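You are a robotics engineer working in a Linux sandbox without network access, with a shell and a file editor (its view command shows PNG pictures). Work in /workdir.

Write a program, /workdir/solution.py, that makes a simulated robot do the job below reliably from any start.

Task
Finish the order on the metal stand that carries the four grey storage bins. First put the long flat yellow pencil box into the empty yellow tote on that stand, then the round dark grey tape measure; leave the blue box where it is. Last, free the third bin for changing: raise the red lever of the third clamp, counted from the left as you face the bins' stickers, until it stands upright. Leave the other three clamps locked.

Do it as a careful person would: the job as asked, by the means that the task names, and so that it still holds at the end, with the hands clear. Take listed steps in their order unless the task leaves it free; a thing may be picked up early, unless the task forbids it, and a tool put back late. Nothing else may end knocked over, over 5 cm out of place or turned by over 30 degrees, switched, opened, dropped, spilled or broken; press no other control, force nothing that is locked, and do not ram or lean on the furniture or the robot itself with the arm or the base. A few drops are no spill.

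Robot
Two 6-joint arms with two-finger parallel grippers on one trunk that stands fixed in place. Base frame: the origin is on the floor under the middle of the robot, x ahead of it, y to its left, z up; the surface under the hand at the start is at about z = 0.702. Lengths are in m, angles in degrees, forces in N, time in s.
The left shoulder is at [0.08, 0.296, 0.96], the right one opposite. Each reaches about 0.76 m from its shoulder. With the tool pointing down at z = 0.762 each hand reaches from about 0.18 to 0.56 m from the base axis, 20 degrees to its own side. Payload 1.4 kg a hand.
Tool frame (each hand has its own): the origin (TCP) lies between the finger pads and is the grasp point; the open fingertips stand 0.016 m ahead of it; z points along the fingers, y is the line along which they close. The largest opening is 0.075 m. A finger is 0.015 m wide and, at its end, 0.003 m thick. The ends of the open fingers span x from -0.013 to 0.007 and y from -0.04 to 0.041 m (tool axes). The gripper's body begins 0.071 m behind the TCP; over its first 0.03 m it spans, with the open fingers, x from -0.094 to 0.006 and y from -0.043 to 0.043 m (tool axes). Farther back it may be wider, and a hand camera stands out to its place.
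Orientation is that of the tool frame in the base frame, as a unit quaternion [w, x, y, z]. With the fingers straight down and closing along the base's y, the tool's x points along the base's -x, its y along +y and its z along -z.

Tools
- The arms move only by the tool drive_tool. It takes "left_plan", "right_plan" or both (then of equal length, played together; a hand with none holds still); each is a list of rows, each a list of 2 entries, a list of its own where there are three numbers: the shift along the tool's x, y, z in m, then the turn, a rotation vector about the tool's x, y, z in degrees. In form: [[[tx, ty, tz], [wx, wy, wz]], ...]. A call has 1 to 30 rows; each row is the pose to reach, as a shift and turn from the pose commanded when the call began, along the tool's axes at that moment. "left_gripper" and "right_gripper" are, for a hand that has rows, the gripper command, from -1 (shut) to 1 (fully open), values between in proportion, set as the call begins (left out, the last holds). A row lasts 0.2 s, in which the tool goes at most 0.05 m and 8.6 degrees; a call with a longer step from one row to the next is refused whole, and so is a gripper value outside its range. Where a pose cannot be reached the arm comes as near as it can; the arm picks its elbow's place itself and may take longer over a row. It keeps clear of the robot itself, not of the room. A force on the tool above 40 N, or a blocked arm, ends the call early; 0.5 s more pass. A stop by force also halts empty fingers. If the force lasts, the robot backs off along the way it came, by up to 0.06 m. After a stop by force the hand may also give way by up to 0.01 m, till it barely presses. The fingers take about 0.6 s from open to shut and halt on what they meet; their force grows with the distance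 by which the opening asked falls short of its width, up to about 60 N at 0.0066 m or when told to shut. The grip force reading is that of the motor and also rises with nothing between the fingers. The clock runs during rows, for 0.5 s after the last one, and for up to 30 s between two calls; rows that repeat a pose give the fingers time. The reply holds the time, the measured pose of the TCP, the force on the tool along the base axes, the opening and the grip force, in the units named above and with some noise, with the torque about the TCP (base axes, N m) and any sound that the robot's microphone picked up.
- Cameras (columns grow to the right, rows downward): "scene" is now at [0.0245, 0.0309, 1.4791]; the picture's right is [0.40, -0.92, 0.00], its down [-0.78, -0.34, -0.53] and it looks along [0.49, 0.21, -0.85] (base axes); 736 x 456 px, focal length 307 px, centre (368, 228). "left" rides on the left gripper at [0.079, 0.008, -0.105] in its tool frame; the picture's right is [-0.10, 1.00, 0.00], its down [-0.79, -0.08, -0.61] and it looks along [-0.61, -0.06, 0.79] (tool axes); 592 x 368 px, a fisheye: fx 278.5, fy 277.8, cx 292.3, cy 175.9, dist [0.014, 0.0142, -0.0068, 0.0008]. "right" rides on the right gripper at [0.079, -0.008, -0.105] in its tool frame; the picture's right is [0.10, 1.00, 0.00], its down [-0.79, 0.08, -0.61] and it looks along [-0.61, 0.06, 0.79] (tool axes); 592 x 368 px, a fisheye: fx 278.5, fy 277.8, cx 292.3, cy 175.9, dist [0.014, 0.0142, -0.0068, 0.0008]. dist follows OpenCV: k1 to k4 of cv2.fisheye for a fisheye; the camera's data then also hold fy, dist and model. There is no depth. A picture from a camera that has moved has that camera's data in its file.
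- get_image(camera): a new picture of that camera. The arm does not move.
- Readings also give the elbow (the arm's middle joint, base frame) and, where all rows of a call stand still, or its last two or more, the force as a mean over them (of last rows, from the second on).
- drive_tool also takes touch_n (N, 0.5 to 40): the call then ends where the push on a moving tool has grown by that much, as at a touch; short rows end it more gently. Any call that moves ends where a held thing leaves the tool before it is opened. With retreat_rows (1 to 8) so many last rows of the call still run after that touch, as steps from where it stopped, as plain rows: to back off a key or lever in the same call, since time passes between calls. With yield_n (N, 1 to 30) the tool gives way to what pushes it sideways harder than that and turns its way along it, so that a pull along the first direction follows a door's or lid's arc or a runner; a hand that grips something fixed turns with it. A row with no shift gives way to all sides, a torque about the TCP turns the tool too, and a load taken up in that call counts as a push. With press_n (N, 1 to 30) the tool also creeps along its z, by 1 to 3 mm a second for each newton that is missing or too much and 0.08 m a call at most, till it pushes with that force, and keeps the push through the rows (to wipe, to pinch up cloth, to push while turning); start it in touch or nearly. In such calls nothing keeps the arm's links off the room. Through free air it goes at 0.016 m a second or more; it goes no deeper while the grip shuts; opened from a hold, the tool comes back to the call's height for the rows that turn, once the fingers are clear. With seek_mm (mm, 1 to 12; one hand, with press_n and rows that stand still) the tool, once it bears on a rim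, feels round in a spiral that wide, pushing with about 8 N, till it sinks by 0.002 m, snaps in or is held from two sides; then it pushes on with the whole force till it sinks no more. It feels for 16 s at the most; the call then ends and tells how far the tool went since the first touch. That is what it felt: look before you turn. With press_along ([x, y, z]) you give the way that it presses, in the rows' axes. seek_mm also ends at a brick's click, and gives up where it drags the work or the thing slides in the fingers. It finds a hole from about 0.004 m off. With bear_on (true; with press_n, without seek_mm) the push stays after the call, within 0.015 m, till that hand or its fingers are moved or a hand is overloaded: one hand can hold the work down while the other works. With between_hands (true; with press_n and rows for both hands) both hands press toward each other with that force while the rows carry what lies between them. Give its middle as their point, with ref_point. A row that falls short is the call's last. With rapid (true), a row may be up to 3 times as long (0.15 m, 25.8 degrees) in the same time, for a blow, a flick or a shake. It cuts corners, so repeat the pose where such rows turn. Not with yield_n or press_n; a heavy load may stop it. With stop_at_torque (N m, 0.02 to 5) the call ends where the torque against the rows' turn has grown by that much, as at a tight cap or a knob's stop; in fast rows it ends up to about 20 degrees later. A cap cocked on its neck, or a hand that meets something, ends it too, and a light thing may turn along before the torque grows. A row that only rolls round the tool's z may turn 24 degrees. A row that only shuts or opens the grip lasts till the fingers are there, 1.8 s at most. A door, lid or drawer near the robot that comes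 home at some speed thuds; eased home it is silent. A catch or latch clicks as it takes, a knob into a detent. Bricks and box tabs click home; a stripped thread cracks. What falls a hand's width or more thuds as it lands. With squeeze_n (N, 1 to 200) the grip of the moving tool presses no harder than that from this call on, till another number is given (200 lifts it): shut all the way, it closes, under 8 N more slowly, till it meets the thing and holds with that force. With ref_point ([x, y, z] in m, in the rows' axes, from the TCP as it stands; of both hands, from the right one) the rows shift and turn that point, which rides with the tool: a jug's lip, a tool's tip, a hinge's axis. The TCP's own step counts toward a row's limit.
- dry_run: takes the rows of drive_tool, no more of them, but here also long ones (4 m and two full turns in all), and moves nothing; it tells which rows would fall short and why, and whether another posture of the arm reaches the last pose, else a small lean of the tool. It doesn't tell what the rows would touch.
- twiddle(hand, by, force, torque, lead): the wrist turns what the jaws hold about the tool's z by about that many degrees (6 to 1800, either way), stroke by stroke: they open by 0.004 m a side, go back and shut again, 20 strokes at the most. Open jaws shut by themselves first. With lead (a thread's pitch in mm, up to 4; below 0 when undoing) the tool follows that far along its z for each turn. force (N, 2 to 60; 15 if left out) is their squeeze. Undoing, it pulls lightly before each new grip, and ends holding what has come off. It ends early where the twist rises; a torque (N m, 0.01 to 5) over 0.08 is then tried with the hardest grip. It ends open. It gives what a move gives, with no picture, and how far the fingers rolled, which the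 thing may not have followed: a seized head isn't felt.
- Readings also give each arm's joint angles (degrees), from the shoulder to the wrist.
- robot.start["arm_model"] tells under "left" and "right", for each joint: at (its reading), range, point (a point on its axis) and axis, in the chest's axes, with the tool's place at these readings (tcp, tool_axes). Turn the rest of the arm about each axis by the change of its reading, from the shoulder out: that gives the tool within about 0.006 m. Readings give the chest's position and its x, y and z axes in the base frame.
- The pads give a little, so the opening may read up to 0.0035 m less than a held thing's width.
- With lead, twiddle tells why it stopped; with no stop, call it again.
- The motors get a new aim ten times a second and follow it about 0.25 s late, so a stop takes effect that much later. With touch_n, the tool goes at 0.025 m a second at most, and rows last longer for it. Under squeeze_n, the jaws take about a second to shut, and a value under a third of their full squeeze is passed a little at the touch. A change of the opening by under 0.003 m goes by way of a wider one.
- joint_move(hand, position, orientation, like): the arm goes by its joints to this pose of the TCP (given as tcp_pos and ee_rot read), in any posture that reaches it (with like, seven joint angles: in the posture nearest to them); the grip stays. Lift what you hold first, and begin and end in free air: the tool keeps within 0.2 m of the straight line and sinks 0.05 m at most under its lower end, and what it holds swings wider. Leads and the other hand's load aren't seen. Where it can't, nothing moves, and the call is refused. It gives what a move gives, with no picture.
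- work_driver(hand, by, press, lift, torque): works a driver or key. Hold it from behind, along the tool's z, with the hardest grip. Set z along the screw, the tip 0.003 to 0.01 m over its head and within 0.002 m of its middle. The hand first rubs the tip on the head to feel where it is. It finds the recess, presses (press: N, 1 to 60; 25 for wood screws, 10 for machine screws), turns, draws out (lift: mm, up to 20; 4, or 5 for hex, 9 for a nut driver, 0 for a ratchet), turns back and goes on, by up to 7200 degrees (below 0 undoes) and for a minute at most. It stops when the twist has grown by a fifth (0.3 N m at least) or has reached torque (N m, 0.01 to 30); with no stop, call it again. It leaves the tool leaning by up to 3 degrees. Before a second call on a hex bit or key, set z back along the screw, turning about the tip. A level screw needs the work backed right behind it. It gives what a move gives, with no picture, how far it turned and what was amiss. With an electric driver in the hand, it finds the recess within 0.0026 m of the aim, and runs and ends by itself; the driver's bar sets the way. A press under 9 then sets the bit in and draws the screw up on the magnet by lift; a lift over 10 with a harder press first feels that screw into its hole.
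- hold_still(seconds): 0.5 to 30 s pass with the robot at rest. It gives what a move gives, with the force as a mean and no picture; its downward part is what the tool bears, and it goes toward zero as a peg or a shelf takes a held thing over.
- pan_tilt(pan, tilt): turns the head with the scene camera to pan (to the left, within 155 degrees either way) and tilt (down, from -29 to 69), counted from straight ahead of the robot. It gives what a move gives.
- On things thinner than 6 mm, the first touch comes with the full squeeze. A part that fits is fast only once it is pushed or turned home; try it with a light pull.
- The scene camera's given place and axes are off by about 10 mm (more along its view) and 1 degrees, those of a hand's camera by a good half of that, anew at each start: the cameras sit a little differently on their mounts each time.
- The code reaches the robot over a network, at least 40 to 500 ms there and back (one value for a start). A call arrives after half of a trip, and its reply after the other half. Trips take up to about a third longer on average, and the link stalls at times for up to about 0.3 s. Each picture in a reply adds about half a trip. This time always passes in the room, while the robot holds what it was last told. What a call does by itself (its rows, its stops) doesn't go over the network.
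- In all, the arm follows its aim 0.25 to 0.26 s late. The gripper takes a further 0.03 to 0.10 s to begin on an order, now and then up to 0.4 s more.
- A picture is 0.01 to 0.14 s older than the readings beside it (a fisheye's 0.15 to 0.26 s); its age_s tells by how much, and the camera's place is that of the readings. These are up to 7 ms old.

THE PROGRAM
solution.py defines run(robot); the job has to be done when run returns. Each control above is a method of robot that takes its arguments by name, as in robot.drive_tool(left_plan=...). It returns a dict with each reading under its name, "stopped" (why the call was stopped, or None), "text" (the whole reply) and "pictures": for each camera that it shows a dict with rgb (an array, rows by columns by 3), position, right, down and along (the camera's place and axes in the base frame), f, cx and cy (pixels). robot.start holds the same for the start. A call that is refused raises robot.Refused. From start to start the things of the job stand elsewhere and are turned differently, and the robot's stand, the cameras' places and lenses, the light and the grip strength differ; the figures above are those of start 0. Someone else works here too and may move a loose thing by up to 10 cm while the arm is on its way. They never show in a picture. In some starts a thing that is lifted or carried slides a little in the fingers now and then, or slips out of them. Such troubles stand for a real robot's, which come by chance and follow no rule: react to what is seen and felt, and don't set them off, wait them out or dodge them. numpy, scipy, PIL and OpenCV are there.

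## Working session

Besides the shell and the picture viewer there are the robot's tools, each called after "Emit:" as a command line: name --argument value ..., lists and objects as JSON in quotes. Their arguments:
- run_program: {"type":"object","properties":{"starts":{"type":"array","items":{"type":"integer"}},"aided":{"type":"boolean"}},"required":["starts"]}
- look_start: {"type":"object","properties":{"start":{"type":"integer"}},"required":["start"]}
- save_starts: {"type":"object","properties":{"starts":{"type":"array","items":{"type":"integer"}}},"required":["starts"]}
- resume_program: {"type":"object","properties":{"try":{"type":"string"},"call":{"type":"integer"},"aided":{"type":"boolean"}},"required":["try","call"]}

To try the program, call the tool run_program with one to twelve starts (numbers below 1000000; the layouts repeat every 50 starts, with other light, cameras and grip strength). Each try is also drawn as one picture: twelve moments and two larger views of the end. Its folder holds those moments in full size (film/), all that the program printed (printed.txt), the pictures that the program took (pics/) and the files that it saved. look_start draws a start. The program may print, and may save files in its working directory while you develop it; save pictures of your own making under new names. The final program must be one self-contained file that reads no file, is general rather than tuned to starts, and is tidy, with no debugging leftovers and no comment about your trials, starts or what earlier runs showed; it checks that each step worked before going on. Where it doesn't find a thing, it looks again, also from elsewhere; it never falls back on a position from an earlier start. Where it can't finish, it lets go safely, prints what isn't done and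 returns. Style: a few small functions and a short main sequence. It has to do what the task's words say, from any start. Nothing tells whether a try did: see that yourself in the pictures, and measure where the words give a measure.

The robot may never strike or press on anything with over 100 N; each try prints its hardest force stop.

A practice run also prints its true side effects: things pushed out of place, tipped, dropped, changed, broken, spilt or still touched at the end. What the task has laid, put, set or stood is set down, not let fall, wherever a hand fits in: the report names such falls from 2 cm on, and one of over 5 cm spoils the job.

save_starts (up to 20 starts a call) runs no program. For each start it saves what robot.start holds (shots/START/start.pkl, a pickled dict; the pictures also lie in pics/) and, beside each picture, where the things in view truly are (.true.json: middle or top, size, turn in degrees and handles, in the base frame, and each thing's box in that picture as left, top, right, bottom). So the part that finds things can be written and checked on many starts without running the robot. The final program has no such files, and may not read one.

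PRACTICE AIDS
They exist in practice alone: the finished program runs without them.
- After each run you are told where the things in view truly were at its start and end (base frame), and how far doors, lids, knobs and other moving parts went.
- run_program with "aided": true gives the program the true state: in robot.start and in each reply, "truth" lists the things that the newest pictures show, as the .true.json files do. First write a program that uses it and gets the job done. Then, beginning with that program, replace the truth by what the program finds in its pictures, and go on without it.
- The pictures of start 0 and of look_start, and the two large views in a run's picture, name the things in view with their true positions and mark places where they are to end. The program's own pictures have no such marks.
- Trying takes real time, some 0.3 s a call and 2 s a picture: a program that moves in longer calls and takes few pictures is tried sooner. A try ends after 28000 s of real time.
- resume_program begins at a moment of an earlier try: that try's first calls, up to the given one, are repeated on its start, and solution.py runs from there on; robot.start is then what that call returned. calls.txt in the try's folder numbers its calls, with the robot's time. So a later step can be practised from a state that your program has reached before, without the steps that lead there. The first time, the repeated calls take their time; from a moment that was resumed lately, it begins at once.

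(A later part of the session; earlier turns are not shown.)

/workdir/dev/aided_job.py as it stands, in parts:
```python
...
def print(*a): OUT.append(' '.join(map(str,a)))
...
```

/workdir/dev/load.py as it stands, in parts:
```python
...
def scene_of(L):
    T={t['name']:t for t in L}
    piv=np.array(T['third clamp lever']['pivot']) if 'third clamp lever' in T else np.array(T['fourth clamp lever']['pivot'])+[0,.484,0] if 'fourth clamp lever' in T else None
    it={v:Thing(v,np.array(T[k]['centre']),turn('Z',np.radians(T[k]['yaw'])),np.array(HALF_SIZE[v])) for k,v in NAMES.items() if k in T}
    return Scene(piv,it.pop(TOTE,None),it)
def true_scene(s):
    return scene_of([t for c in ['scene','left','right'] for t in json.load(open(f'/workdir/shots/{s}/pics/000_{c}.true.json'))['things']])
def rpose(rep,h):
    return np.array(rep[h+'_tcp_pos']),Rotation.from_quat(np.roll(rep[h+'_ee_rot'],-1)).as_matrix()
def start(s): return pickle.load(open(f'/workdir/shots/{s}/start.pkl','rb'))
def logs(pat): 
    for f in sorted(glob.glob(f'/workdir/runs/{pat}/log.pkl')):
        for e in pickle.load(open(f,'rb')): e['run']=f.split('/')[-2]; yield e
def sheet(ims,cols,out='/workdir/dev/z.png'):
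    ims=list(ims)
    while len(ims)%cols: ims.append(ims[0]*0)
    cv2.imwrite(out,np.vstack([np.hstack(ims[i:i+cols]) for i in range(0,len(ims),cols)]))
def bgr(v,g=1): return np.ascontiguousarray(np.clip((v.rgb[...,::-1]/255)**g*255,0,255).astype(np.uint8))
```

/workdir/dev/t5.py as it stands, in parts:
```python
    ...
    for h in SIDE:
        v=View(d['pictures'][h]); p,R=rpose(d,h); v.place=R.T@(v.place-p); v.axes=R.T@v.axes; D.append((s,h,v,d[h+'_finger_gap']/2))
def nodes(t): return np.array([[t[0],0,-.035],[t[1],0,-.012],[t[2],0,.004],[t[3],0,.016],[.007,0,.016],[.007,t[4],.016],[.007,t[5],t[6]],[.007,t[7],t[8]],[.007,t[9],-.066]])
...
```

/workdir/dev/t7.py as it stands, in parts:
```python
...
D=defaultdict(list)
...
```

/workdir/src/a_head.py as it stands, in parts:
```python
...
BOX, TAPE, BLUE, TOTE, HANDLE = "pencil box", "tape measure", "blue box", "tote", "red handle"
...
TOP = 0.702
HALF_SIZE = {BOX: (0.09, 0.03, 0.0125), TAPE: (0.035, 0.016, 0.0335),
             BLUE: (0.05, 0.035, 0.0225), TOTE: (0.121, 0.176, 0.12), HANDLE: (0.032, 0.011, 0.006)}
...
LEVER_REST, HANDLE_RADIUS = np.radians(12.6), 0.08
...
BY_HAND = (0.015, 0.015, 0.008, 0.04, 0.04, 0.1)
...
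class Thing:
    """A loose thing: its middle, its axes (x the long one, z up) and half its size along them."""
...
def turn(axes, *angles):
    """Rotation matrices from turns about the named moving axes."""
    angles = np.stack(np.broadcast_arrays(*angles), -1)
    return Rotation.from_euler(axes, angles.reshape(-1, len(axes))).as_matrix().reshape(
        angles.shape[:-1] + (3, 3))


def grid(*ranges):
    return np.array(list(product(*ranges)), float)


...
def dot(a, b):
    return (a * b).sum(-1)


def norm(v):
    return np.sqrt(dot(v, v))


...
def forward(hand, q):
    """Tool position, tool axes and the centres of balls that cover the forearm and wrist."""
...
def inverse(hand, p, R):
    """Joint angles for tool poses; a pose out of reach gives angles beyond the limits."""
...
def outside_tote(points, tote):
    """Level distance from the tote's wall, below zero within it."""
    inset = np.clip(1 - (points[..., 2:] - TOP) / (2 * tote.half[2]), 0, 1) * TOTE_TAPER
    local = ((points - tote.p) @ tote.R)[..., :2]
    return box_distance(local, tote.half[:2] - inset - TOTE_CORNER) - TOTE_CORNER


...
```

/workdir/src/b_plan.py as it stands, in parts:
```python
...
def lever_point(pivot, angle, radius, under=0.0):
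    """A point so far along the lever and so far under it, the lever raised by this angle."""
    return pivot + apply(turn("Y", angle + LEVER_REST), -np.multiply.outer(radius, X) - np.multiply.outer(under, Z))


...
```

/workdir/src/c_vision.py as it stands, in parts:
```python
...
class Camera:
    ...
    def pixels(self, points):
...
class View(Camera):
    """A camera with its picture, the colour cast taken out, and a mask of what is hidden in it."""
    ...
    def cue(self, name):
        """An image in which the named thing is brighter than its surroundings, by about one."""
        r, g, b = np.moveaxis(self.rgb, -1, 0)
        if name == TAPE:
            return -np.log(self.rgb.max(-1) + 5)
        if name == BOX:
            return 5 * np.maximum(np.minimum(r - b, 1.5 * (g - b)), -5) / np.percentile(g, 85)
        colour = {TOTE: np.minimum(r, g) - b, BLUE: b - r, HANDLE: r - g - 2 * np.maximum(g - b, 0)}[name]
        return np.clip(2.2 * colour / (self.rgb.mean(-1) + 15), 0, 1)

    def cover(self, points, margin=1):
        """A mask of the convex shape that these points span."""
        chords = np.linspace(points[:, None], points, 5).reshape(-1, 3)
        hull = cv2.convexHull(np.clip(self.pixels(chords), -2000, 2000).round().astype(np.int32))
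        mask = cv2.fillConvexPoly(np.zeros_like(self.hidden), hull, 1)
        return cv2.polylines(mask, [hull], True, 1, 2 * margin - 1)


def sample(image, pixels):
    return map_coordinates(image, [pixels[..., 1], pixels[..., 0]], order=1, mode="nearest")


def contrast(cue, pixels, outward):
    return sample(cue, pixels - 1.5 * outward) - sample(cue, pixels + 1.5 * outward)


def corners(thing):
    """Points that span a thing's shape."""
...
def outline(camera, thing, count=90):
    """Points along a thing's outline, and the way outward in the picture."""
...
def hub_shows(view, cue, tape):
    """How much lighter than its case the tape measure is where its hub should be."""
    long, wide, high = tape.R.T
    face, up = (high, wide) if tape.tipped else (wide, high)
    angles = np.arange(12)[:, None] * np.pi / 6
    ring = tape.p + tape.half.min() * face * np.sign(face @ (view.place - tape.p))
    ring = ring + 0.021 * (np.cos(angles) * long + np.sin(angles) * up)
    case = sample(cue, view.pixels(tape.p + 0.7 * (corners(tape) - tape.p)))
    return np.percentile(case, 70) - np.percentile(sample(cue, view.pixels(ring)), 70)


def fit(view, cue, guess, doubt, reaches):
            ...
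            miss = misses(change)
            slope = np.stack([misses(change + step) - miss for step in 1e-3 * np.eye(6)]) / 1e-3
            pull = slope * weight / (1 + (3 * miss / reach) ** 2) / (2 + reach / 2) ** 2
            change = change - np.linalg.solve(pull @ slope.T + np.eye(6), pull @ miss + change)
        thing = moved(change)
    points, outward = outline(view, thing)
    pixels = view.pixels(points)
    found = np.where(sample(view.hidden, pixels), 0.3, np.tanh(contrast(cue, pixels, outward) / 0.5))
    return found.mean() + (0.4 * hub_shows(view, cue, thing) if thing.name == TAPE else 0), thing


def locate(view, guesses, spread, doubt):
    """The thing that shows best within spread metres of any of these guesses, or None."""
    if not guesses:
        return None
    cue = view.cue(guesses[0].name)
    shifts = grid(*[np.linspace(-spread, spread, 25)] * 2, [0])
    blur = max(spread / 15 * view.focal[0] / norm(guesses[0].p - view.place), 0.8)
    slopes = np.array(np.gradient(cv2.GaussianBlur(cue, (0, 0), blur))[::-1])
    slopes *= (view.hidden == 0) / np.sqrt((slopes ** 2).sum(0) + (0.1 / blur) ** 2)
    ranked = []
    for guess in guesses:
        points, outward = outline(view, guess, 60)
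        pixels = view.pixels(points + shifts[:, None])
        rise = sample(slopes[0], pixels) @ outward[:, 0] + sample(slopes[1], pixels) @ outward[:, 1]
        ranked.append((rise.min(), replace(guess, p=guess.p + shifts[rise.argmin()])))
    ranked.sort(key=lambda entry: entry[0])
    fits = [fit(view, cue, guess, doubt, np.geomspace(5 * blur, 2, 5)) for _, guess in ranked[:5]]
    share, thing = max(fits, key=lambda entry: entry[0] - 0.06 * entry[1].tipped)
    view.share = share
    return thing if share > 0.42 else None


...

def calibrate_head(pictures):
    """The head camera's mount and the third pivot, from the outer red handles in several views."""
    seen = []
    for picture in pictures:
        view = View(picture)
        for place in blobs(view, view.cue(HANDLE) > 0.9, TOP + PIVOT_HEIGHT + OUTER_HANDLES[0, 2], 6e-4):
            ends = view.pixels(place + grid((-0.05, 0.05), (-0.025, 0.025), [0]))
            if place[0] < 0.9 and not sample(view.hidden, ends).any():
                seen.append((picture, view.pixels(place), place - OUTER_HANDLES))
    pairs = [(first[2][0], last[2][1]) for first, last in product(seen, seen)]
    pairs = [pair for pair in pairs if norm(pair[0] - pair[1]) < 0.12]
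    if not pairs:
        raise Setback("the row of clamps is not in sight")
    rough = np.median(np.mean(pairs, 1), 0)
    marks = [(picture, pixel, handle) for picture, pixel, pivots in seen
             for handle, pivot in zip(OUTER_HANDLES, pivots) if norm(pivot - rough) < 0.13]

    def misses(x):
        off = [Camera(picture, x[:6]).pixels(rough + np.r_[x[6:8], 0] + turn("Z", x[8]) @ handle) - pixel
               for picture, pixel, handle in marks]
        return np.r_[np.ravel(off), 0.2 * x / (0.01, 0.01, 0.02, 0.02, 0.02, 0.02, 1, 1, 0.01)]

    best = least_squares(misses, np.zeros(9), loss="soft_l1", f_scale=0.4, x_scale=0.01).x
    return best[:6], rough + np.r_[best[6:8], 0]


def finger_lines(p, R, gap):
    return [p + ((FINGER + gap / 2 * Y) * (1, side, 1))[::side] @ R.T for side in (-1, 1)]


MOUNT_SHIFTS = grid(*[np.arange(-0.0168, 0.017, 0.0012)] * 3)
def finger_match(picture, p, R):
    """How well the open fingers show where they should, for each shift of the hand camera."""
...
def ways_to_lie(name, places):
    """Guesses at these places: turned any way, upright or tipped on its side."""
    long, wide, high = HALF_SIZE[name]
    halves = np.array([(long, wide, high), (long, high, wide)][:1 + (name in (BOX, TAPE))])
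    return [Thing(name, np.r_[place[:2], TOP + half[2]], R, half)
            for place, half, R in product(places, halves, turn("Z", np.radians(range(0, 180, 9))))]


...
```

View /workdir/dev/z.png

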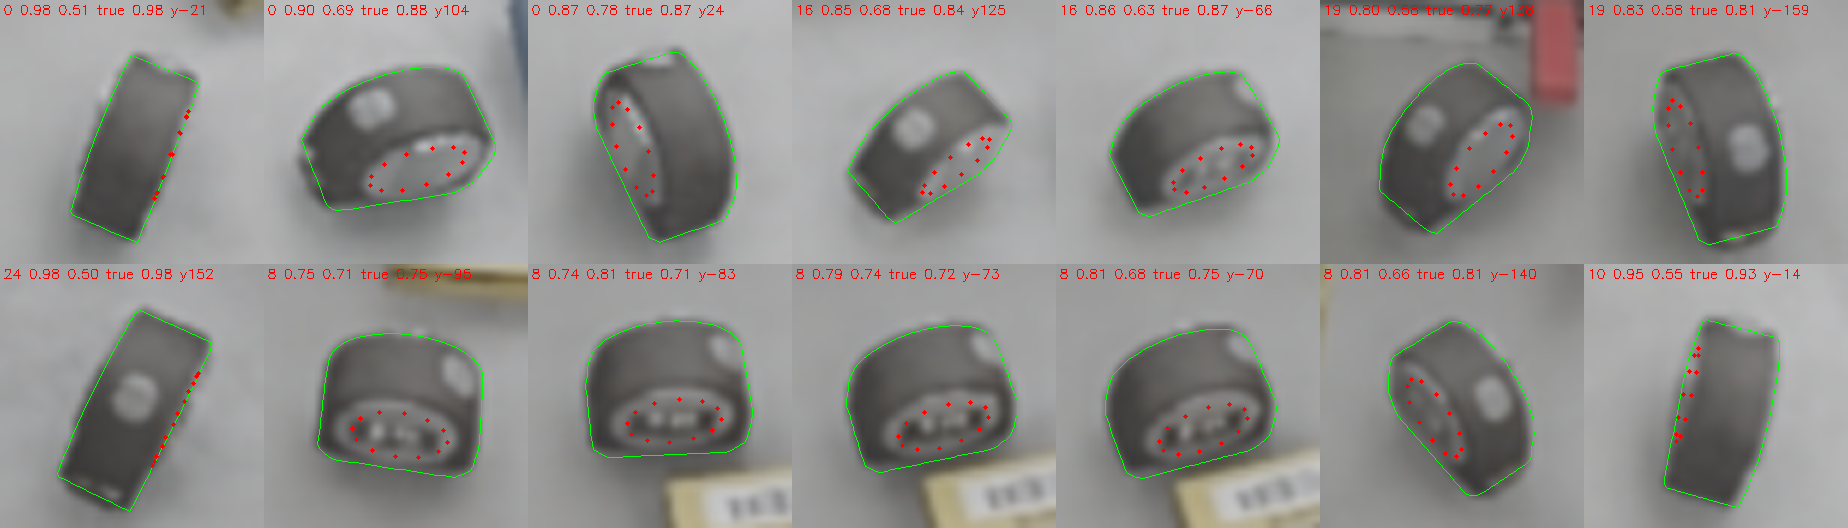

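```bash
cd /workdir && python3 - <<'E'
s=open('src/c_vision.py').read()
s=s.replace("return -np.log(self.rgb.max(-1) + 5)","return -np.log(np.minimum(self.rgb.max(-1), np.percentile(g, 78)) + 5)")
s=s.replace("0.021 * (np.cos","0.022 * (np.cos").replace("0.4 * hub_shows","0.5 * hub_shows").replace("0.06 * entry[1].tipped","0.1 * entry[1].tipped")
open('src/c_vision.py','w').write(s)
E
python3 dev/t7.py '00[678]*' | sed 's/tote.*tape/ tape/' | grep tape | cut -c1-70 | paste - -
cat > dev/t11.py <<'E'
exec(open('dev/load.py').read())
from collections import defaultdict
M=pickle.load(open('dev/mounts.pkl','rb')); D=defaultdict(list)
for e in logs('008*'):
    if e['cam']!='scene': D[e['run'],e['cam']].append(e)
for (r,h),L in D.items():
    S=[finger_match(e['pic'],*rpose(e['last'],h)) for e in L]; e=L[0]; A=rpose(e['last'],h)[1].T@View(e['pic']).axes
    ref=M[int(r[9:]),h][:3]
    print(r[9:],h[0],(ref*1000).round(),*[str(((A@MOUNT_SHIFTS[s.argmax()]-ref)*1000).round())+'%.0f'%s.max() for s in S+[sum(S)]])
E
time python3 dev/t11.py
```

```text
start1 [10. -0.]  tape [-3. -2.] -1 (0.82) 1.1s	start0 [-22.  -3.]  tape [-0.  1.] 1 (0.98) 0.8s
start16 [-6.  8.]  tape [-3. -1.] -1 (0.79) 0.9s	start16 [-6.  8.]  tape [-2. -1.] 1 (0.80) 1.0s
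start19 [-1.  0.]  tape [-2.  1.] -4 (0.82) 0.8s	start24 [ 5. -9.]  tape [-3.  1.] 1 (0.98) 0.8s
start5 [13. 49.]  tape [ -1. -17.] -5 (0.92) 1.0s	start5 [13. 49.]  tape [ -1. -17.] -5 (0.92) 0.9s
start5 [13. 49.]  tape [ -1. -17.] -5 (0.93) 0.8s	start5 [13. 49.]  tape [ -1. -17.] -5 (0.93) 0.9s
start8 [ -6. -19.]  tape [-2.  8.] 1 (0.76) 0.9s	start8 [ -6. -19.]  tape [-8.  9.] -17 (0.71) 1.0s
start8 [ -6. -19.]  tape [-6.  9.] -8 (0.84) 0.9s	start8 [ -6. -19.]  tape [-6.  8.] -12 (0.76) 1.0s
start8 [ -6. -19.]  tape FALSE (0.58) 0.8s	start10 [-1.  2.]  tape [-3.  1.] -3 (0.97) 1.0s
start11 [-1. -1.]  tape [-2. -0.] -1 (0.89) 0.9s	start12 [-0.  0.]  tape [-2.  0.] -1 (0.77) 0.9s
start13 [0. 3.]  tape [-3.  2.] -1 (0.84) 0.8s	start16 [1. 0.]  tape [-1.  0.] 2 (0.78) 1.0s
start2 [-2.  1.]  tape [-2.  2.] -3 (0.83) 0.7s	start3 [-1.  1.]  tape [-2. -0.] 1 (0.81) 0.9s
start4 [1. 0.]  tape [-1.  1.] -1 (0.79) 0.9s	start5 [0. 1.]  tape [-2. -1.] -5 (0.89) 0.8s
start6 [-1.  1.]  tape [-3.  0.] -0 (0.93) 0.9s	start7 [1. 1.]  tape [-0.  1.] -1 (0.93) 0.8s
start9 [-1. -0.]  tape [-2. -1.] 1 (0.83) 0.9s	
10 l [ 5. -4. -2.] [-1.  1.  2.]35 [-0. -0. -1.]34 [ 0. -0.  1.]22 [ 0. -0.  1.]89
10 r [-2.  2.  6.] [-0. -0.  1.]43 [-0. -0.  1.]34 [-0. -2. -1.]37 [-0. -0.  1.]107
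11 l [-0.  6.  1.] [0. 0. 0.]38 [ 1.  0. -0.]36 [-0.  0. -1.]20 [0. 0. 0.]92
11 r [ 5. -2. -4.] [-0. -0. -1.]41 [-0. -0. -1.]27 [-1.  2.  0.]36 [ 0. -0.  1.]76
12 l [ 5. -1. -9.] [0. 0. 1.]32 [0. 0. 1.]36 [-1. -0.  2.]23 [0. 0. 1.]90
12 r [-0. -6.  9.] [0. 0. 0.]45 [0. 0. 0.]34 [-1.  1.  1.]39 [0. 0. 0.]117
13 l [ 2.  3. -2.] [-0. -0.  1.]36 [-0. -0.  1.]24 [ 1. -0.  0.]30 [-0. -0.  1.]90
13 r [-1. -6. -6.] [0. 0. 1.]41 [0. 0. 1.]32 [0. 0. 1.]37 [0. 0. 1.]111
16 l [ 2. -4.  5.] [ 0. -1.  1.]43 [ 0. -1.  1.]37 [0. 0. 1.]35 [-1.  0.  2.]105
16 r [-7. -1.  6.] [-0. -1.  1.]39 [ 0. -1. -1.]42 [-0. -1. -0.]37 [-0. -1. -0.]114
2 l [-2.  3.  2.] [-0.  1.  1.]35 [ 0.  1. -0.]27 [ 1. -0.  1.]26 [ 0.  1. -0.]79
2 r [ 2. -1.  5.] [0. 0. 1.]44 [ 1.  0. -0.]36 [-0. -1.  1.]41 [0. 0. 1.]105
3 l [-6.  7.  2.] [ 0. -0.  0.]39 [ 0. -0.  0.]32 [ 0. -0.  0.]31 [ 0. -0.  0.]102
3 r [5. 0. 6.] [ 0.  1. -1.]31 [-0. -1. -0.]24 [-0. -1. -0.]35 [-0. -1. -0.]88
4 l [ 8. -0.  8.] [-0. -0. -1.]40 [-0. -0. -1.]29 [ 1. -0.  0.]27 [ 0. -0.  1.]91
4 r [-6.  3. 14.] [ 0. -0. -0.]43 [-1. -0.  1.]35 [ 1. -0.  0.]39 [ 0. -0. -0.]110
5 l [-9.  1.  7.] [ 1. -1. -0.]31 [ 0. -1. -2.]24 [-0. -1.  1.]34 [-0. -1.  1.]87
5 r [5. 3. 0.] [ 0. -0. -1.]44 [ 0. -0.  1.]32 [ 0. -1. -1.]39 [ 0. -0.  1.]100
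6 l [-3. -2. 12.] [-1.  1.  2.]30 [ 0. -0. -1.]19 [ 0. -0. -1.]29 [ 0. -0. -1.]76
6 r [ 2. -2. -0.] [ 0. -0. -1.]45 [-0.  1.  2.]34 [-0. -0.  0.]38 [ 0. -0. -1.]102
7 l [-1. -7. -1.] [ 0.  1. -1.]36 [-1.  0.  0.]21 [ 0.  1. -1.]28 [ 0.  1. -1.]85
7 r [ 4. -2. -3.] [ 0.  0. -1.]40 [ 0. -1.  1.]32 [ 1.  0. -2.]36 [ 0. -1. -1.]100
9 l [ 8. -1. -7.] [-0.  0. -2.]15 [-1. -1.  1.]22 [-1.  0. -1.]25 [-0.  0. -2.]58
9 r [-3. -1.  7.] [0. 0. 0.]37 [0. 0. 0.]26 [-1.  0.  1.]36 [0. 0. 0.]97
real	0m20.663s
user	0m19.781s
sys	0m1.037s
```

```bash
cd /workdir && cat > dev/t12.py <<'E'
exec(open('dev/load.py').read())
import re
def hand_view(pic,p,R,gap,match):
    v=View(pic,np.r_[MOUNT_SHIFTS[match.argmax()],0,0,0])
    for line in finger_lines(p,R,gap): v.hidden|=v.cover(line,4)
    v.hidden|=v.cover(p+grid((-.09,.007),(-.062,.062),(-.06,-.09))@R.T)
    return v
ims=[]; MT={}
for e in logs(sys.argv[1]):
    if e['cam']=='scene' or not re.match(sys.argv[2],e['tag']): continue
    h=e['cam']; s=int(e['run'][9:]); name=e['tag'].split(' ',1)[1]
    if (s,h) not in MT: d=start(s); MT[s,h]=finger_match(d['pictures'][h],*rpose(d,h))
    p,R=rpose(e['last'],h); v=hand_view(e['pic'],p,R,e['last'][h+'_finger_gap'],MT[s,h]); T=scene_of(e['T'].values()); t=T.items[name]; t0=time.time()
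    G=ways_to_lie(name,[t.p]) if e['tag'].startswith(('hover','laid')) else [t]
    a=locate(v,G,.03 if len(G)>1 else .02,BY_HAND); im=bgr(v,.8); im[v.hidden>0,0]=120
    o=f"{s} {h[0]} {e['tag'][:10]} {v.share:.2f} "
    if a is not None:
        o+=f"{((a.p-t.p)@R*1000).round()} z{(a.p-t.p)[2]*1000:.0f} {Rotation.from_matrix(t.R.T@a.R@(np.diag([-1,-1,1]) if a.R[:,0]@t.R[:,0]<0 else np.eye(3))).as_rotvec(degrees=True).round()}"+'*'*int(a.tipped)
        cv2.polylines(im,[v.pixels(outline(v,a)[0]).round().astype(np.int32)],True,(0,255,0))
    print(o,'%.1fs'%(time.time()-t0)); im=im[:260,100:490].copy(); cv2.putText(im,o,(3,250),0,0.4,(0,255,255),1); ims.append(im)
sheet(ims[:30],5)
E
python3 dev/t12.py '00[67]*' '(hover|near) pencil' | paste - -
```

```text
1 r hover penc 0.73 [-1.  5.  1.] z-1 [ 0.  0. -3.] 0.3s	1 r near penci 0.76 [-1.  4.  2.] z-2 [ 0.  0. -3.] 0.0s
1 l hover penc 0.71 [-2. -3. -1.] z1 [ 0.  0. -1.] 0.3s	1 l near penci 0.76 [-3. -3. -0.] z1 [ 0.  0. -1.] 0.0s
0 r hover penc 0.63 [-0.  4.  2.] z-1 [ 0.  0. -3.] 0.3s	0 r near penci 0.71 [-1.  3.  4.] z-2 [ 0.  0. -3.] 0.0s
0 r hover penc 0.64 [1. 4. 1.] z-1 [ 0.  0. -3.] 0.2s	0 r near penci 0.74 [-2.  2.  4.] z-2 [ 0.  0. -3.] 0.0s
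0 l hover penc 0.65 [-2.  9.  0.] z0 [-0. -0. -5.] 0.3s	0 l near penci 0.74 [-5.  4.  2.] z-0 [-0. -0. -5.] 0.0s
16 r hover penc 0.76 [1. 3. 1.] z-0 [ 0. -1.  5.] 0.2s	16 r near penci 0.76 [ 4. -0.  1.] z-1 [ 0. -1.  5.] 0.0s
16 r hover penc 0.80 [-3.  3.  8.] z-7 [ 5. -0.  5.]* 0.2s	16 r near penci 0.45 [ -7. -10.  -2.] z-0 [ 0. -0.  5.] 0.0s
16 l hover penc 0.73 [-11.   2.   6.] z1 [-0. -0. -1.]* 0.3s	16 l near penci 0.40  0.0s
19 l hover penc 0.73 [ 14. -20.  -0.] z1 [0. 0. 3.] 0.2s	19 l near penci 0.75 [ 13. -15.  -6.] z4 [ 0. -2.  2.] 0.0s
24 r hover penc 0.64 [-10.  -0.   3.] z4 [0. 0. 1.] 0.2s	24 r near penci 0.70 [-9. -0.  3.] z2 [ 0. -1.  1.] 0.0s
5 r hover penc 0.71 [ 7. -1.  2.] z-3 [-0. -1. -3.] 0.2s	5 r near penci 0.76 [4. 0. 3.] z-4 [ 0. -2. -3.] 0.0s
5 l hover penc 0.77 [-4. -6.  3.] z-3 [-0. -0.  3.] 0.3s	5 l near penci 0.77 [-3. -5.  4.] z-3 [-0. -1.  3.] 0.0s
8 r hover penc 0.79 [ 1. -2.  3.] z-3 [ 0. -0. -0.] 0.3s	8 r near penci 0.79 [ 1. -1.  3.] z-3 [ 0. -0. -0.] 0.0s
8 l hover penc 0.67 [-28. -13.  -0.] z12 [0. 1. 1.] 0.3s	8 l near penci 0.40  0.0s
8 l hover penc 0.60 [  5. -15. -11.] z8 [0. 0. 1.] 0.3s	8 l near penci 0.39  0.0s
8 l hover penc 0.62 [  7. -14. -13.] z9 [0. 1. 1.] 0.2s	8 l near penci 0.38  0.0s
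8 l hover penc 0.62 [  9. -15. -15.] z9 [0. 1. 2.] 0.3s	8 l near penci 0.40  0.0s
8 l hover penc 0.67 [-24. -15.  -3.] z11 [0. 1. 2.] 0.3s	8 l near penci 0.40  0.0s
```

View /workdir/dev/z.png

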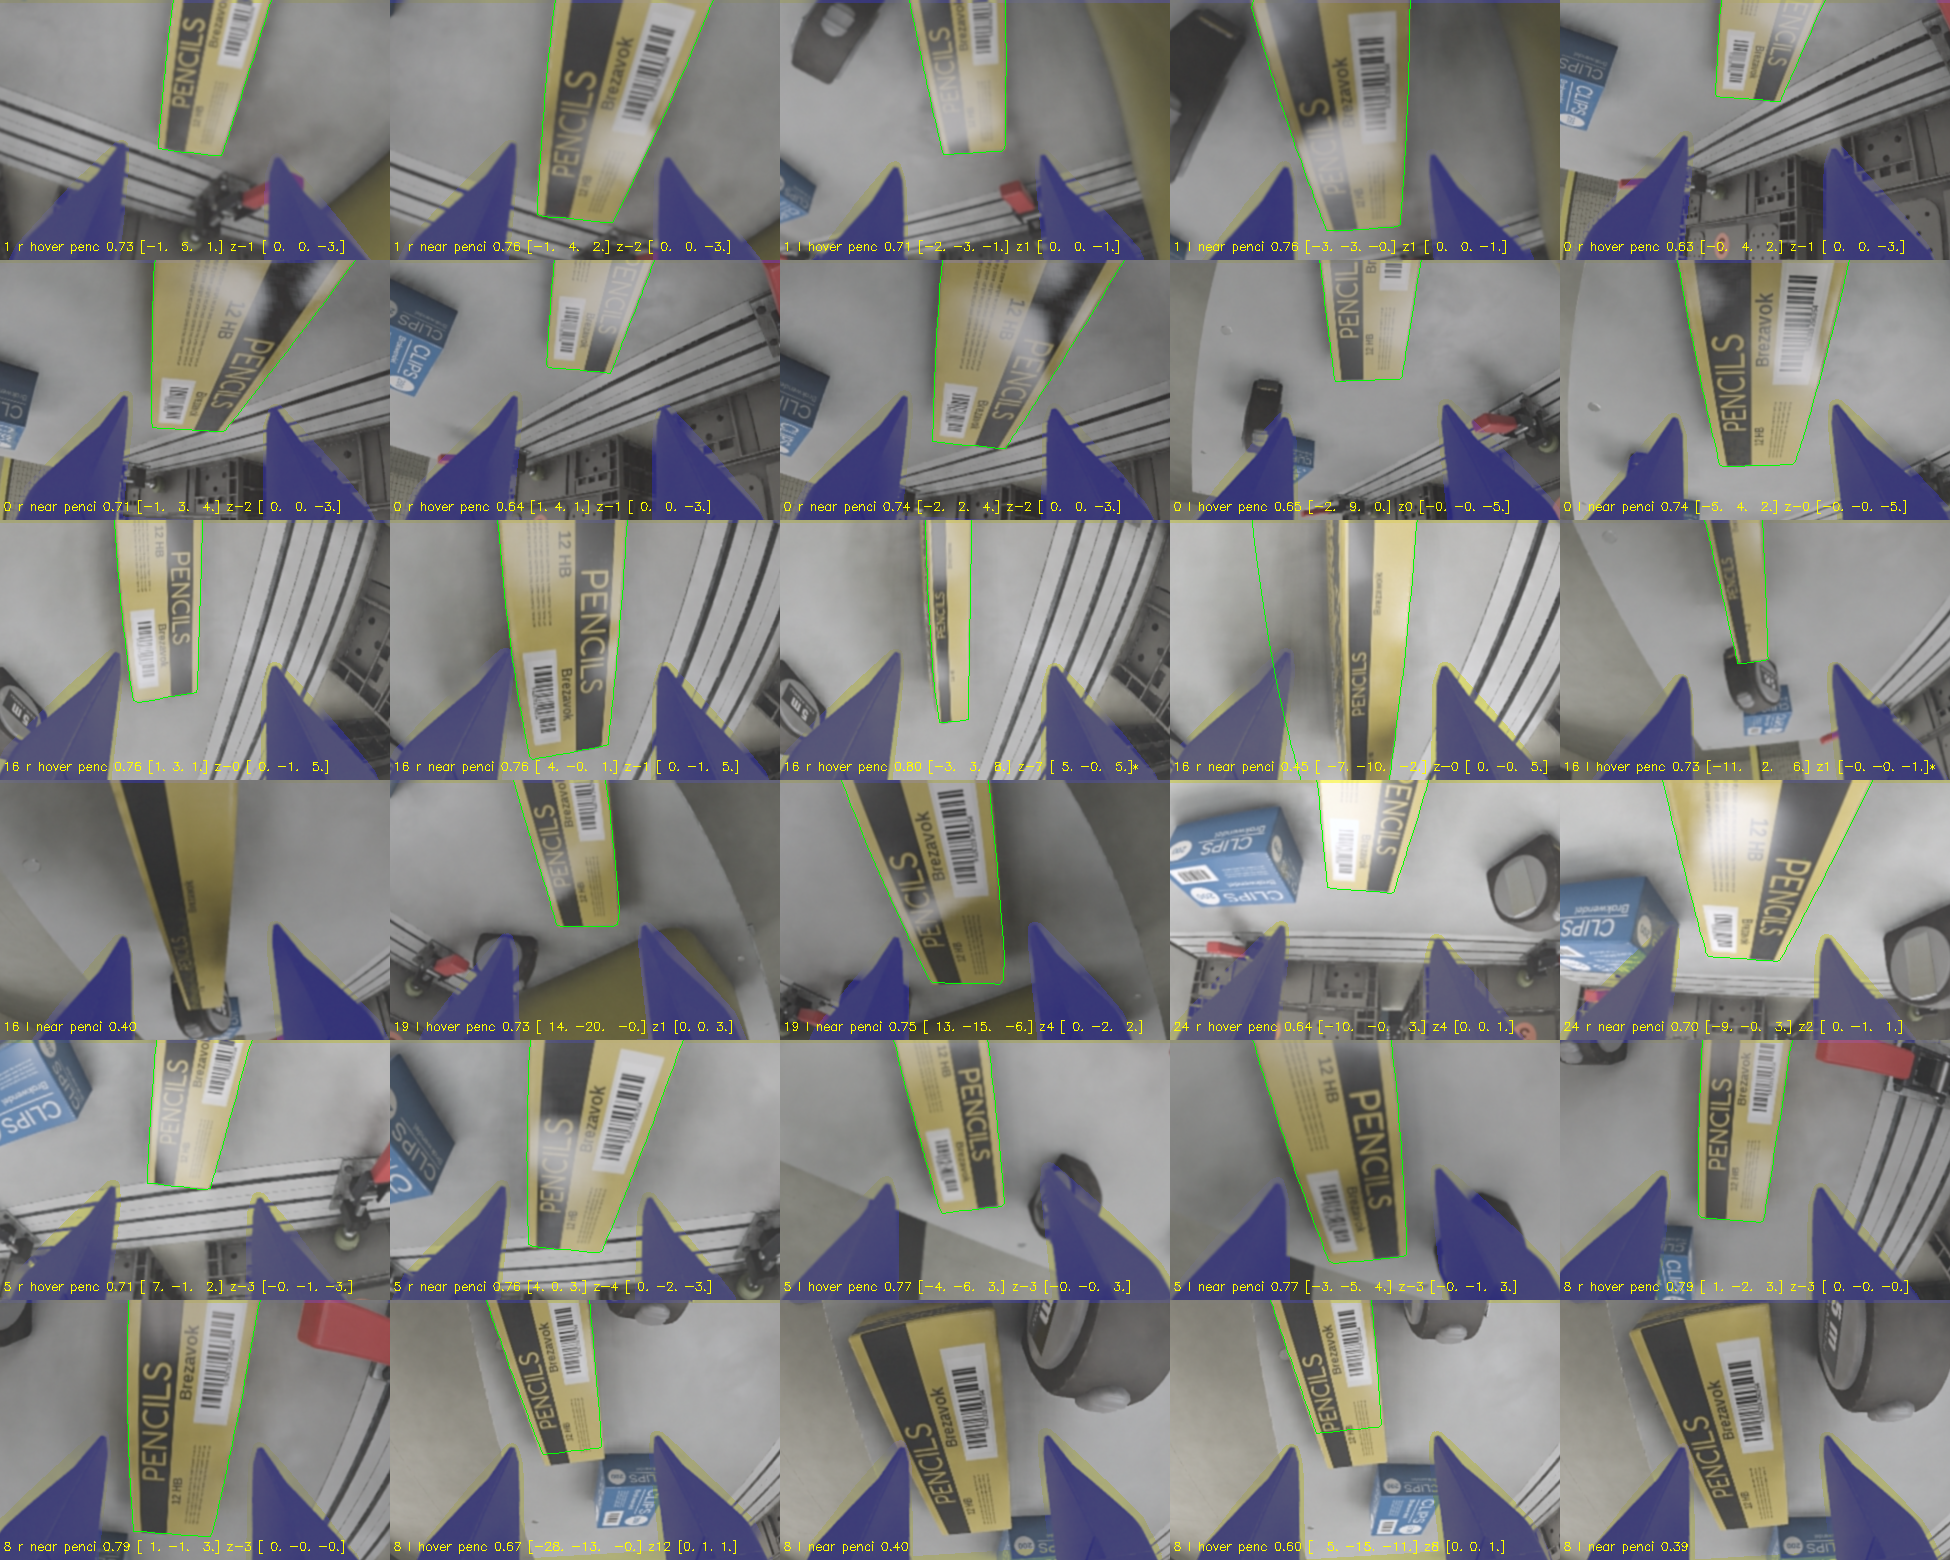

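```bash
cd /workdir && cat > dev/t13.py <<'E'
exec(open('dev/t12.py').read().split('ims=[]')[0])
def handle(pivot,a=0): return Thing(HANDLE,lever_point(pivot,a,HANDLE_RADIUS),turn('Y',a+LEVER_REST),np.array(HALF_SIZE[HANDLE]))
import copy
def posed(v,p,R,p2,R2):
    w=copy.copy(v); D=R2@R.T; w.place=p2+D@(v.place-p); w.axes=D@v.axes; return w
def true_pose(v,p,R,things):
    cues={t.name:v.cue(t.name) for t in things}; doubt=np.array([.012]*3+[.05]*3); rng=np.random.default_rng(0)
    def gather(w):
        out=[]; cov=[w.cover(corners(t)[::3 if t.name==TOTE else 1],2) for t in things]
        for i,t in enumerate(things):
            if (t.p-w.place)@w.axes[:,2]<-.03: continue
            P,N=outline(w,t,{TOTE:150,HANDLE:30}.get(t.name,60)); u=w.pixels(P); ok=(sample(v.hidden,u)==0)&(norm(u-v.centre)<300)
            for j,o in enumerate(things):
                if j!=i and norm(o.p-w.place)<norm(t.p-w.place): ok&=sample(cov[j],u)==0
            if ok.any(): out.append((t.name,P[ok],N[ok]))
        return out
    def pix(x,P):
        x=np.atleast_2d(x)*doubt; D=Rotation.from_rotvec(x[:,3:]).as_matrix(); return v.pixels((P-p-x[:,None,:3])@D+p)
    def cam(x): x=x*doubt; return posed(v,p,R,p+x[:3],cv2.Rodrigues(x[3:])[0]@R)
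    S=rng.normal(size=(3000,6))*1.2; G=gather(v)
    if not G: return None
    for blur,sd in((12,.4),(8,.3),(6,.2),(4,.12),(3,.08),(2,.05)):
        F={}
        for n,c in cues.items():
            g=np.array(np.gradient(cv2.GaussianBlur(c,(0,0),blur))[::-1]); F[n]=g*(v.hidden==0)/np.sqrt((g**2).sum(0)+(.1/blur)**2)
        sc=.3*(S**2).sum(1)
        for n,P,N in G: u=pix(S,P); sc+=sample(F[n][0],u)@N[:,0]+sample(F[n][1],u)@N[:,1]
        el=S[np.argsort(sc)[:40]]; x=el[0]; G=gather(cam(x)); S=np.vstack([el,el[rng.integers(0,40,800)]+.5*(el[rng.integers(0,40,800)]-el[rng.integers(0,40,800)])+rng.normal(size=(800,6))*sd*.5])
    for reach in(10,8,6,4,3,3):
        PP=[];EE=[];NN=[];W=[]
        for n,P,N in gather(cam(x)):
            u=pix(x,P)[0]; o=np.linspace(-reach,reach,41); st=contrast(cues[n],u[:,None]+o[:,None]*N[:,None],N[:,None])
            PP.append(P);NN.append(N);EE.append(u+o[st.argmax(1),None]*N);W.append(np.clip((st.max(1)-.08)/.25,0,1)*(.5 if n==TOTE else 1))
        P,N,Ed,W=map(np.concatenate,(PP,NN,EE,W))
        r=least_squares(lambda x:np.r_[dot(pix(x,P)[0]-Ed,N)*W/4,x*.5],x,loss='soft_l1',f_scale=reach/10); x=r.x
    sd=np.sqrt(np.diag(np.linalg.inv(r.jac.T@r.jac)))*doubt
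    return p+x[:3]*doubt[:3],cv2.Rodrigues(x[3:]*doubt[3:])[0]@R,sd,W.mean(),pix(x,P)[0]
if __name__=='__main__':
  ims=[]; MT={}; res=[]
  for e in logs(sys.argv[1]):
    if e['cam']=='scene' or not re.match(sys.argv[2],e['tag']): continue
    h=e['cam']; s=int(e['run'][9:])
    if (s,h) not in MT: d=start(s); MT[s,h]=finger_match(d['pictures'][h],*rpose(d,h))
    p,R=rpose(e['last'],h); v=hand_view(e['pic'],p,R,e['last'][h+'_finger_gap'],MT[s,h]); T=scene_of(e['T'].values())
    if outside_tote(p,T.tote)<0 and p[2]<.95: continue
    o=true_pose(v,p,R,[T.tote,*[t for n,t in T.items.items() if outside_tote(t.p,T.tote)>0 and abs(t.p[2]-TOP-t.half[2])<.004],*[handle(T.pivot+y*Y) for y in(.476,0,-.484)]])
    if o is None: continue
    p2,R2,sd,w,u=o; q=inverse(h,p,R); dq=inverse(h,p2,R2)-q
    res.append((s,h,f"{s} {h[0]} {e['tag'][:9]} w{w:.2f} sd{np.degrees(sd[3:].max()):.1f} dp{((p2-p)*1000).round()} dR{Rotation.from_matrix(R.T@R2).as_rotvec(degrees=True).round(1)} dq{np.degrees(dq).round(1)} roll{np.degrees(q[5]):.0f}"))
    im=bgr(v,.8)
    for a in u: cv2.circle(im,tuple(map(int,a.round())),1,(0,255,0))
    ims.append(cv2.resize(im,None,fx=.65,fy=.65,interpolation=cv2.INTER_AREA))
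  for r in sorted(res,key=lambda r:r[:2]): print(r[2])
  sheet(ims[-15:],5)
E
time python3 dev/t13.py '00[67]*' 'hover|lever far'
```

```text
0 l hover pen w0.99 sd0.7 dp[-5. -1.  1.] dR[-0.5 -0.  -5.8] dq[-0.1 -1.2  2.1 -1.   0.6 -6. ] roll15
0 l hover tap w0.92 sd2.1 dp[1. 7. 3.] dR[ 0.7 -0.2 -5.9] dq[ 0.4  0.8 -2.6  2.4 -0.2 -5.6] roll99
0 r hover tap w0.87 sd0.7 dp[-2. -1.  3.] dR[-1.  -0.5 -3.9] dq[ 0.1 -1.6  2.  -1.5  0.4 -3.7] roll41
0 r hover pen w0.98 sd0.8 dp[-2.  2.  0.] dR[-0.6  0.3 -3.7] dq[ 0.2 -0.8  1.6 -1.1  0.5 -3.7] roll67
0 r hover pen w0.98 sd0.8 dp[-3.  1.  1.] dR[-0.6  0.1 -3.6] dq[ 0.2 -1.3  2.3 -1.5  0.3 -3.7] roll61
0 r hover tap w0.80 sd1.0 dp[1. 1. 2.] dR[ 0.6  0.6 -4.3] dq[ 0.3 -1.2  1.5 -1.1 -0.5 -3.9] roll-96
0 r lever far w0.65 sd2.1 dp[-1. -2.  2.] dR[-0.1 -1.6 -3.8] dq[-0.8 -0.3  0.8 -0.6  2.4 -4.1] roll-79
1 l hover pen w0.86 sd0.6 dp[-2.  1. -1.] dR[-1.9  0.6 -0.9] dq[-0.5  1.2 -2.2  2.2  1.7 -1.4] roll-18
1 l hover tap w0.97 sd0.8 dp[ 2.  4. -1.] dR[-1.5  2.4 -1.3] dq[ -0.1   7.4 -14.2   8.7   2.2  -1.4] roll18
1 r hover pen w0.70 sd1.8 dp[-0. -4.  2.] dR[-0.1  0.4 -3.6] dq[-0.1  0.1 -0.8  1.1  0.2 -3.7] roll-1
1 r lever far w0.66 sd5.7 dp[-0. -6.  4.] dR[ 4.2  1.1 -4.9] dq[ -0.9   4.6 -11.2  11.5   1.3  -7.6] roll92
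5 l hover pen w0.91 sd0.9 dp[ 5. -3.  5.] dR[-0.1  1.   3. ] dq[-0.2  0.2 -1.4  0.7  0.9  2.8] roll107
5 l hover tap w0.86 sd1.0 dp[2. 0. 1.] dR[-0.  -0.9  3. ] dq[-0.2  0.1 -0.6 -0.2  0.7  2.6] roll-45
5 r hover pen w0.98 sd0.8 dp[-2.  0.  4.] dR[-1.5 -1.8 -2.2] dq[ 0.1 -4.3  7.4 -5.5  0.4 -2.4] roll31
5 r lever far w0.64 sd1.7 dp[-5.  2. 14.] dR[ 2.2 -2.  -3.2] dq[ 0.2 -1.8  3.  -3.9  1.2 -3.3] roll-73
8 l hover pen w0.96 sd0.7 dp[  9.  21. -11.] dR[0.5 6.9 2.5] dq[  1.1  12.4 -23.3  17.5   2.3   4.4] roll24
8 l hover pen w0.95 sd0.7 dp[  9.  21. -11.] dR[0.6 6.7 2.4] dq[  1.2  10.6 -19.6  15.5   2.1   4.4] roll23
8 l hover pen w0.93 sd0.7 dp[ 10.  21. -10.] dR[1.1 6.6 2.8] dq[  1.3  11.  -20.4  15.9   1.8   4.7] roll25
8 l hover pen w0.94 sd0.7 dp[  9.  20. -10.] dR[0.5 6.5 2.9] dq[  1.1  12.9 -24.3  17.8   1.8   4.5] roll21
8 l hover pen w0.93 sd0.7 dp[ 10.  20. -10.] dR[0.6 6.6 3.2] dq[  1.3  13.2 -25.1  18.2   1.5   4.5] roll20
8 l hover tap w0.75 sd0.9 dp[-0. 14. -3.] dR[5.8 2.8 3.6] dq[  0.1   8.7 -15.9  12.7   3.6   2.3] roll97
8 r hover pen w0.93 sd2.0 dp[-1. -1.  3.] dR[-1.6  0.1 -0.1] dq[ 0.  -2.7  4.5 -3.4 -0.3 -0.1] roll103
8 r hover tap w0.59 sd1.2 dp[ 2.  1. -0.] dR[ 0.4  0.9 -0.7] dq[ 0.3  0.  -0.3 -0.4 -0.9 -0.1] roll-89
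8 r lever far w1.00 sd4.8 dp[ 2. -3.  5.] dR[1.4 1.4 1.2] dq[-0.7 -0.7 -2.1  5.3  1.4 -0.6] roll70
16 l hover pen w0.86 sd3.1 dp[ 5. 30. -3.] dR[ 4.3 -0.6 -2.9] dq[ 4.  -0.3  0.7  3.5 -5.1  1.8] roll41
16 l hover tap w0.96 sd1.3 dp[ 1.  9. -4.] dR[-0.6  1.3 -0.5] dq[ 0.4 -1.   2.5 -0.4  0.7 -0.1] roll16
16 r hover pen w0.98 sd2.5 dp[ 0. -3.  1.] dR[1.3 0.  4.8] dq[-0.4  1.3 -2.9  3.   0.2  4.4] roll90
16 r hover pen w1.00 sd4.4 dp[-1.  3.  8.] dR[-0.2 -1.   3.8] dq[ 0.6 -2.9  4.1 -1.4 -1.2  4.4] roll87
16 r hover tap w0.99 sd2.2 dp[ 2. -3.  5.] dR[-0.8  1.9  5. ] dq[-1.4 -0.1 -0.5  1.   2.1  3.6] roll55
16 r lever far w0.53 sd2.8 dp[  1. -14.   6.] dR[1.5 5.7 6.5] dq[ -2.    3.8 -11.5  16.8   4.5  -1. ] roll46
19 l hover pen w0.76 sd0.8 dp[-2. 14. -4.] dR[-3.7 -2.4  3.3] dq[  0.5   8.2 -16.   11.9   1.6   2.6] roll-102
19 l hover tap w0.79 sd1.0 dp[9. 7. 2.] dR[ 5.3 -1.1  4.1] dq[  1.1  12.6 -25.8  18.6   0.7   3.3] roll108
19 r hover tap w0.64 sd2.0 dp[ 2. -0.  3.] dR[ 0.6  1.8 -0.6] dq[ -0.4   6.9 -15.2  10.    1.2  -0.7] roll49
19 r lever far w0.55 sd2.3 dp[-7. -6. 11.] dR[ 1.2  2.5 -1.3] dq[-1.  -2.3 -0.6  5.9  2.7 -3.6] roll69
24 r hover pen w0.87 sd0.5 dp[-2.  0. -4.] dR[0.4 1.7 0.5] dq[ 0.1  0.8 -1.1  1.9 -0.4  0.6] roll1
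24 r hover tap w0.85 sd0.9 dp[-9. -2.  5.] dR[-0.2  0.4 -0.6] dq[-0.1 -2.3  2.8 -0.3  0.4 -0.6] roll37
24 r lever far w0.64 sd2.5 dp[ 11.   7. -15.] dR[ 0.2 -5.2  4.2] dq[  0.6  -0.3   7.1 -14.8  -3.5  11. ] roll28
real	0m15.756s
user	0m15.473s
sys	0m0.433s
```

View /workdir/dev/z.png

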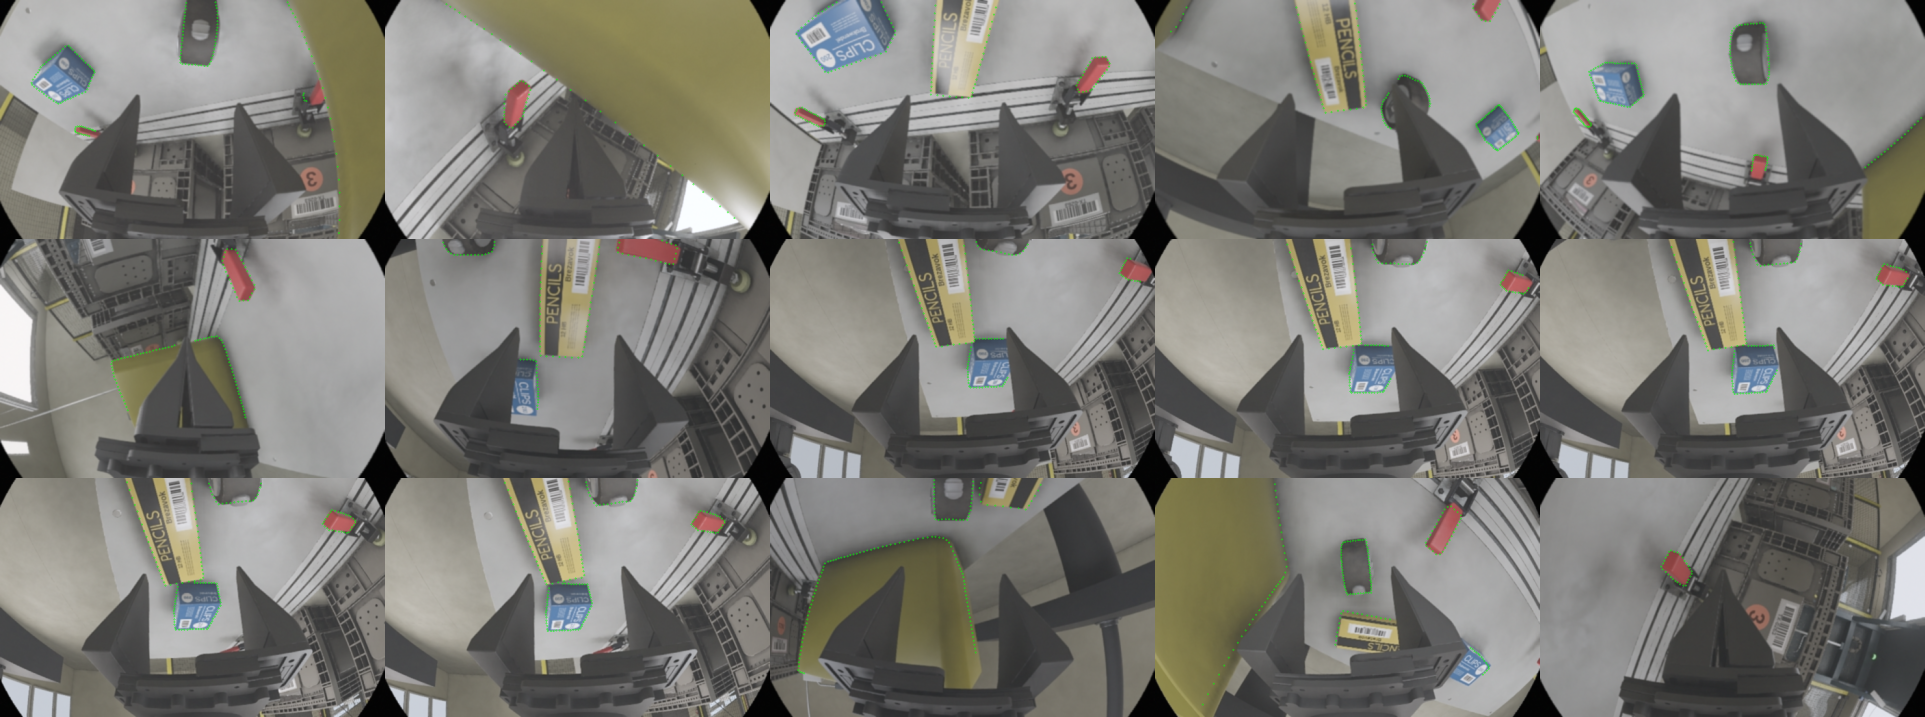

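```bash
cd /workdir && cat > dev/t14.py <<'E'
__name__='x'; exec(open('dev/t13.py').read())
for s,h in((8,'left'),(19,'left'),(0,'left'),(5,'right'),(1,'left')):
    d=start(s); MT=finger_match(d['pictures'][h],*rpose(d,h)); L=[dict(pic=d['pictures'][h],last=d,tag='start',S=true_scene(s))]
    L+=[dict(e,S=scene_of(e['T'].values())) for e in logs(f'00[678]_start{s}') if e['cam']==h and re.match('hover|near|over tape|risen|laid',e['tag'])]
    obs=[];seen=set()
    for e in L:
        if e['tag'] in seen: continue
        seen.add(e['tag']); T=e['S']; p,R=rpose(e['last'],h); v=hand_view(e['pic'],p,R,e['last'][h+'_finger_gap'],MT)
        if outside_tote(p,T.tote)<0 and p[2]<.95: continue
        o=true_pose(v,p,R,[T.tote,*[t for n,t in T.items.items() if outside_tote(t.p,T.tote)>0 and abs(t.p[2]-TOP-t.half[2])<.004],*[handle(T.pivot+y*Y) for y in(.95,.476,0,-.484)]])
        obs.append((e['tag'],np.radians(e['last'][h+'_joint angles']),p,R,*o[:3]))
    def err(x,o):
        p0,R0,_=forward(h,o[1]); p1,R1,_=forward(h,o[1]+x)
        return np.r_[o[2]+p1-p0-o[4],Rotation.from_matrix(R1@R0.T@o[3]@o[5].T).as_rotvec()]
    x=least_squares(lambda x:np.r_[np.ravel([err(x,o)/o[6] for o in obs]),x/.15],np.zeros(6)).x
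    print(s,h,np.degrees(x).round(1))
    for o in obs: k=[1000]*3+[57.3]*3; print('   ',o[0][:9],np.degrees(o[1]).round(),(err(0*x,o)*k).round(),'->',(err(x,o)*k).round(),'sd %.1f'%(57*o[6][3:].max()))
E
python3 dev/t14.py
```

```text
Traceback (most recent call last):
  File "/workdir/dev/t14.py", line 15, in <module>
    x=least_squares(lambda x:np.r_[np.ravel([err(x,o)/o[6] for o in obs]),x/.15],np.zeros(6)).x
      ~~~~~~~~~~~~~^^^^^^^^^^^^^^^^^^^^^^^^^^^^^^^^^^^^^^^^^^^^^^^^^^^^^^^^^^^^^^^^^^^^^^^^^^
  File "/workdir/dev/t14.py", line 15, in <lambda>
    x=least_squares(lambda x:np.r_[np.ravel([err(x,o)/o[6] for o in obs]),x/.15],np.zeros(6)).x
                                             ~~~^^^^^
  File "/workdir/dev/t14.py", line 13, in err
    p0,R0,_=forward(h,o[1]); p1,R1,_=forward(h,o[1]+x)
            ~~~~~~~^^^^^^^^
  File "/workdir/src/a_head.py", line 112, in forward
    swing, shoulder, elbow, pitch, yaw, roll = np.moveaxis(q, -1, 0)[..., None]
    ^^^^^^^^^^^^^^^^^^^^^^^^^^^^^^^^^^^^^^^^
ValueError: too many values to unpack (expected 6)
```

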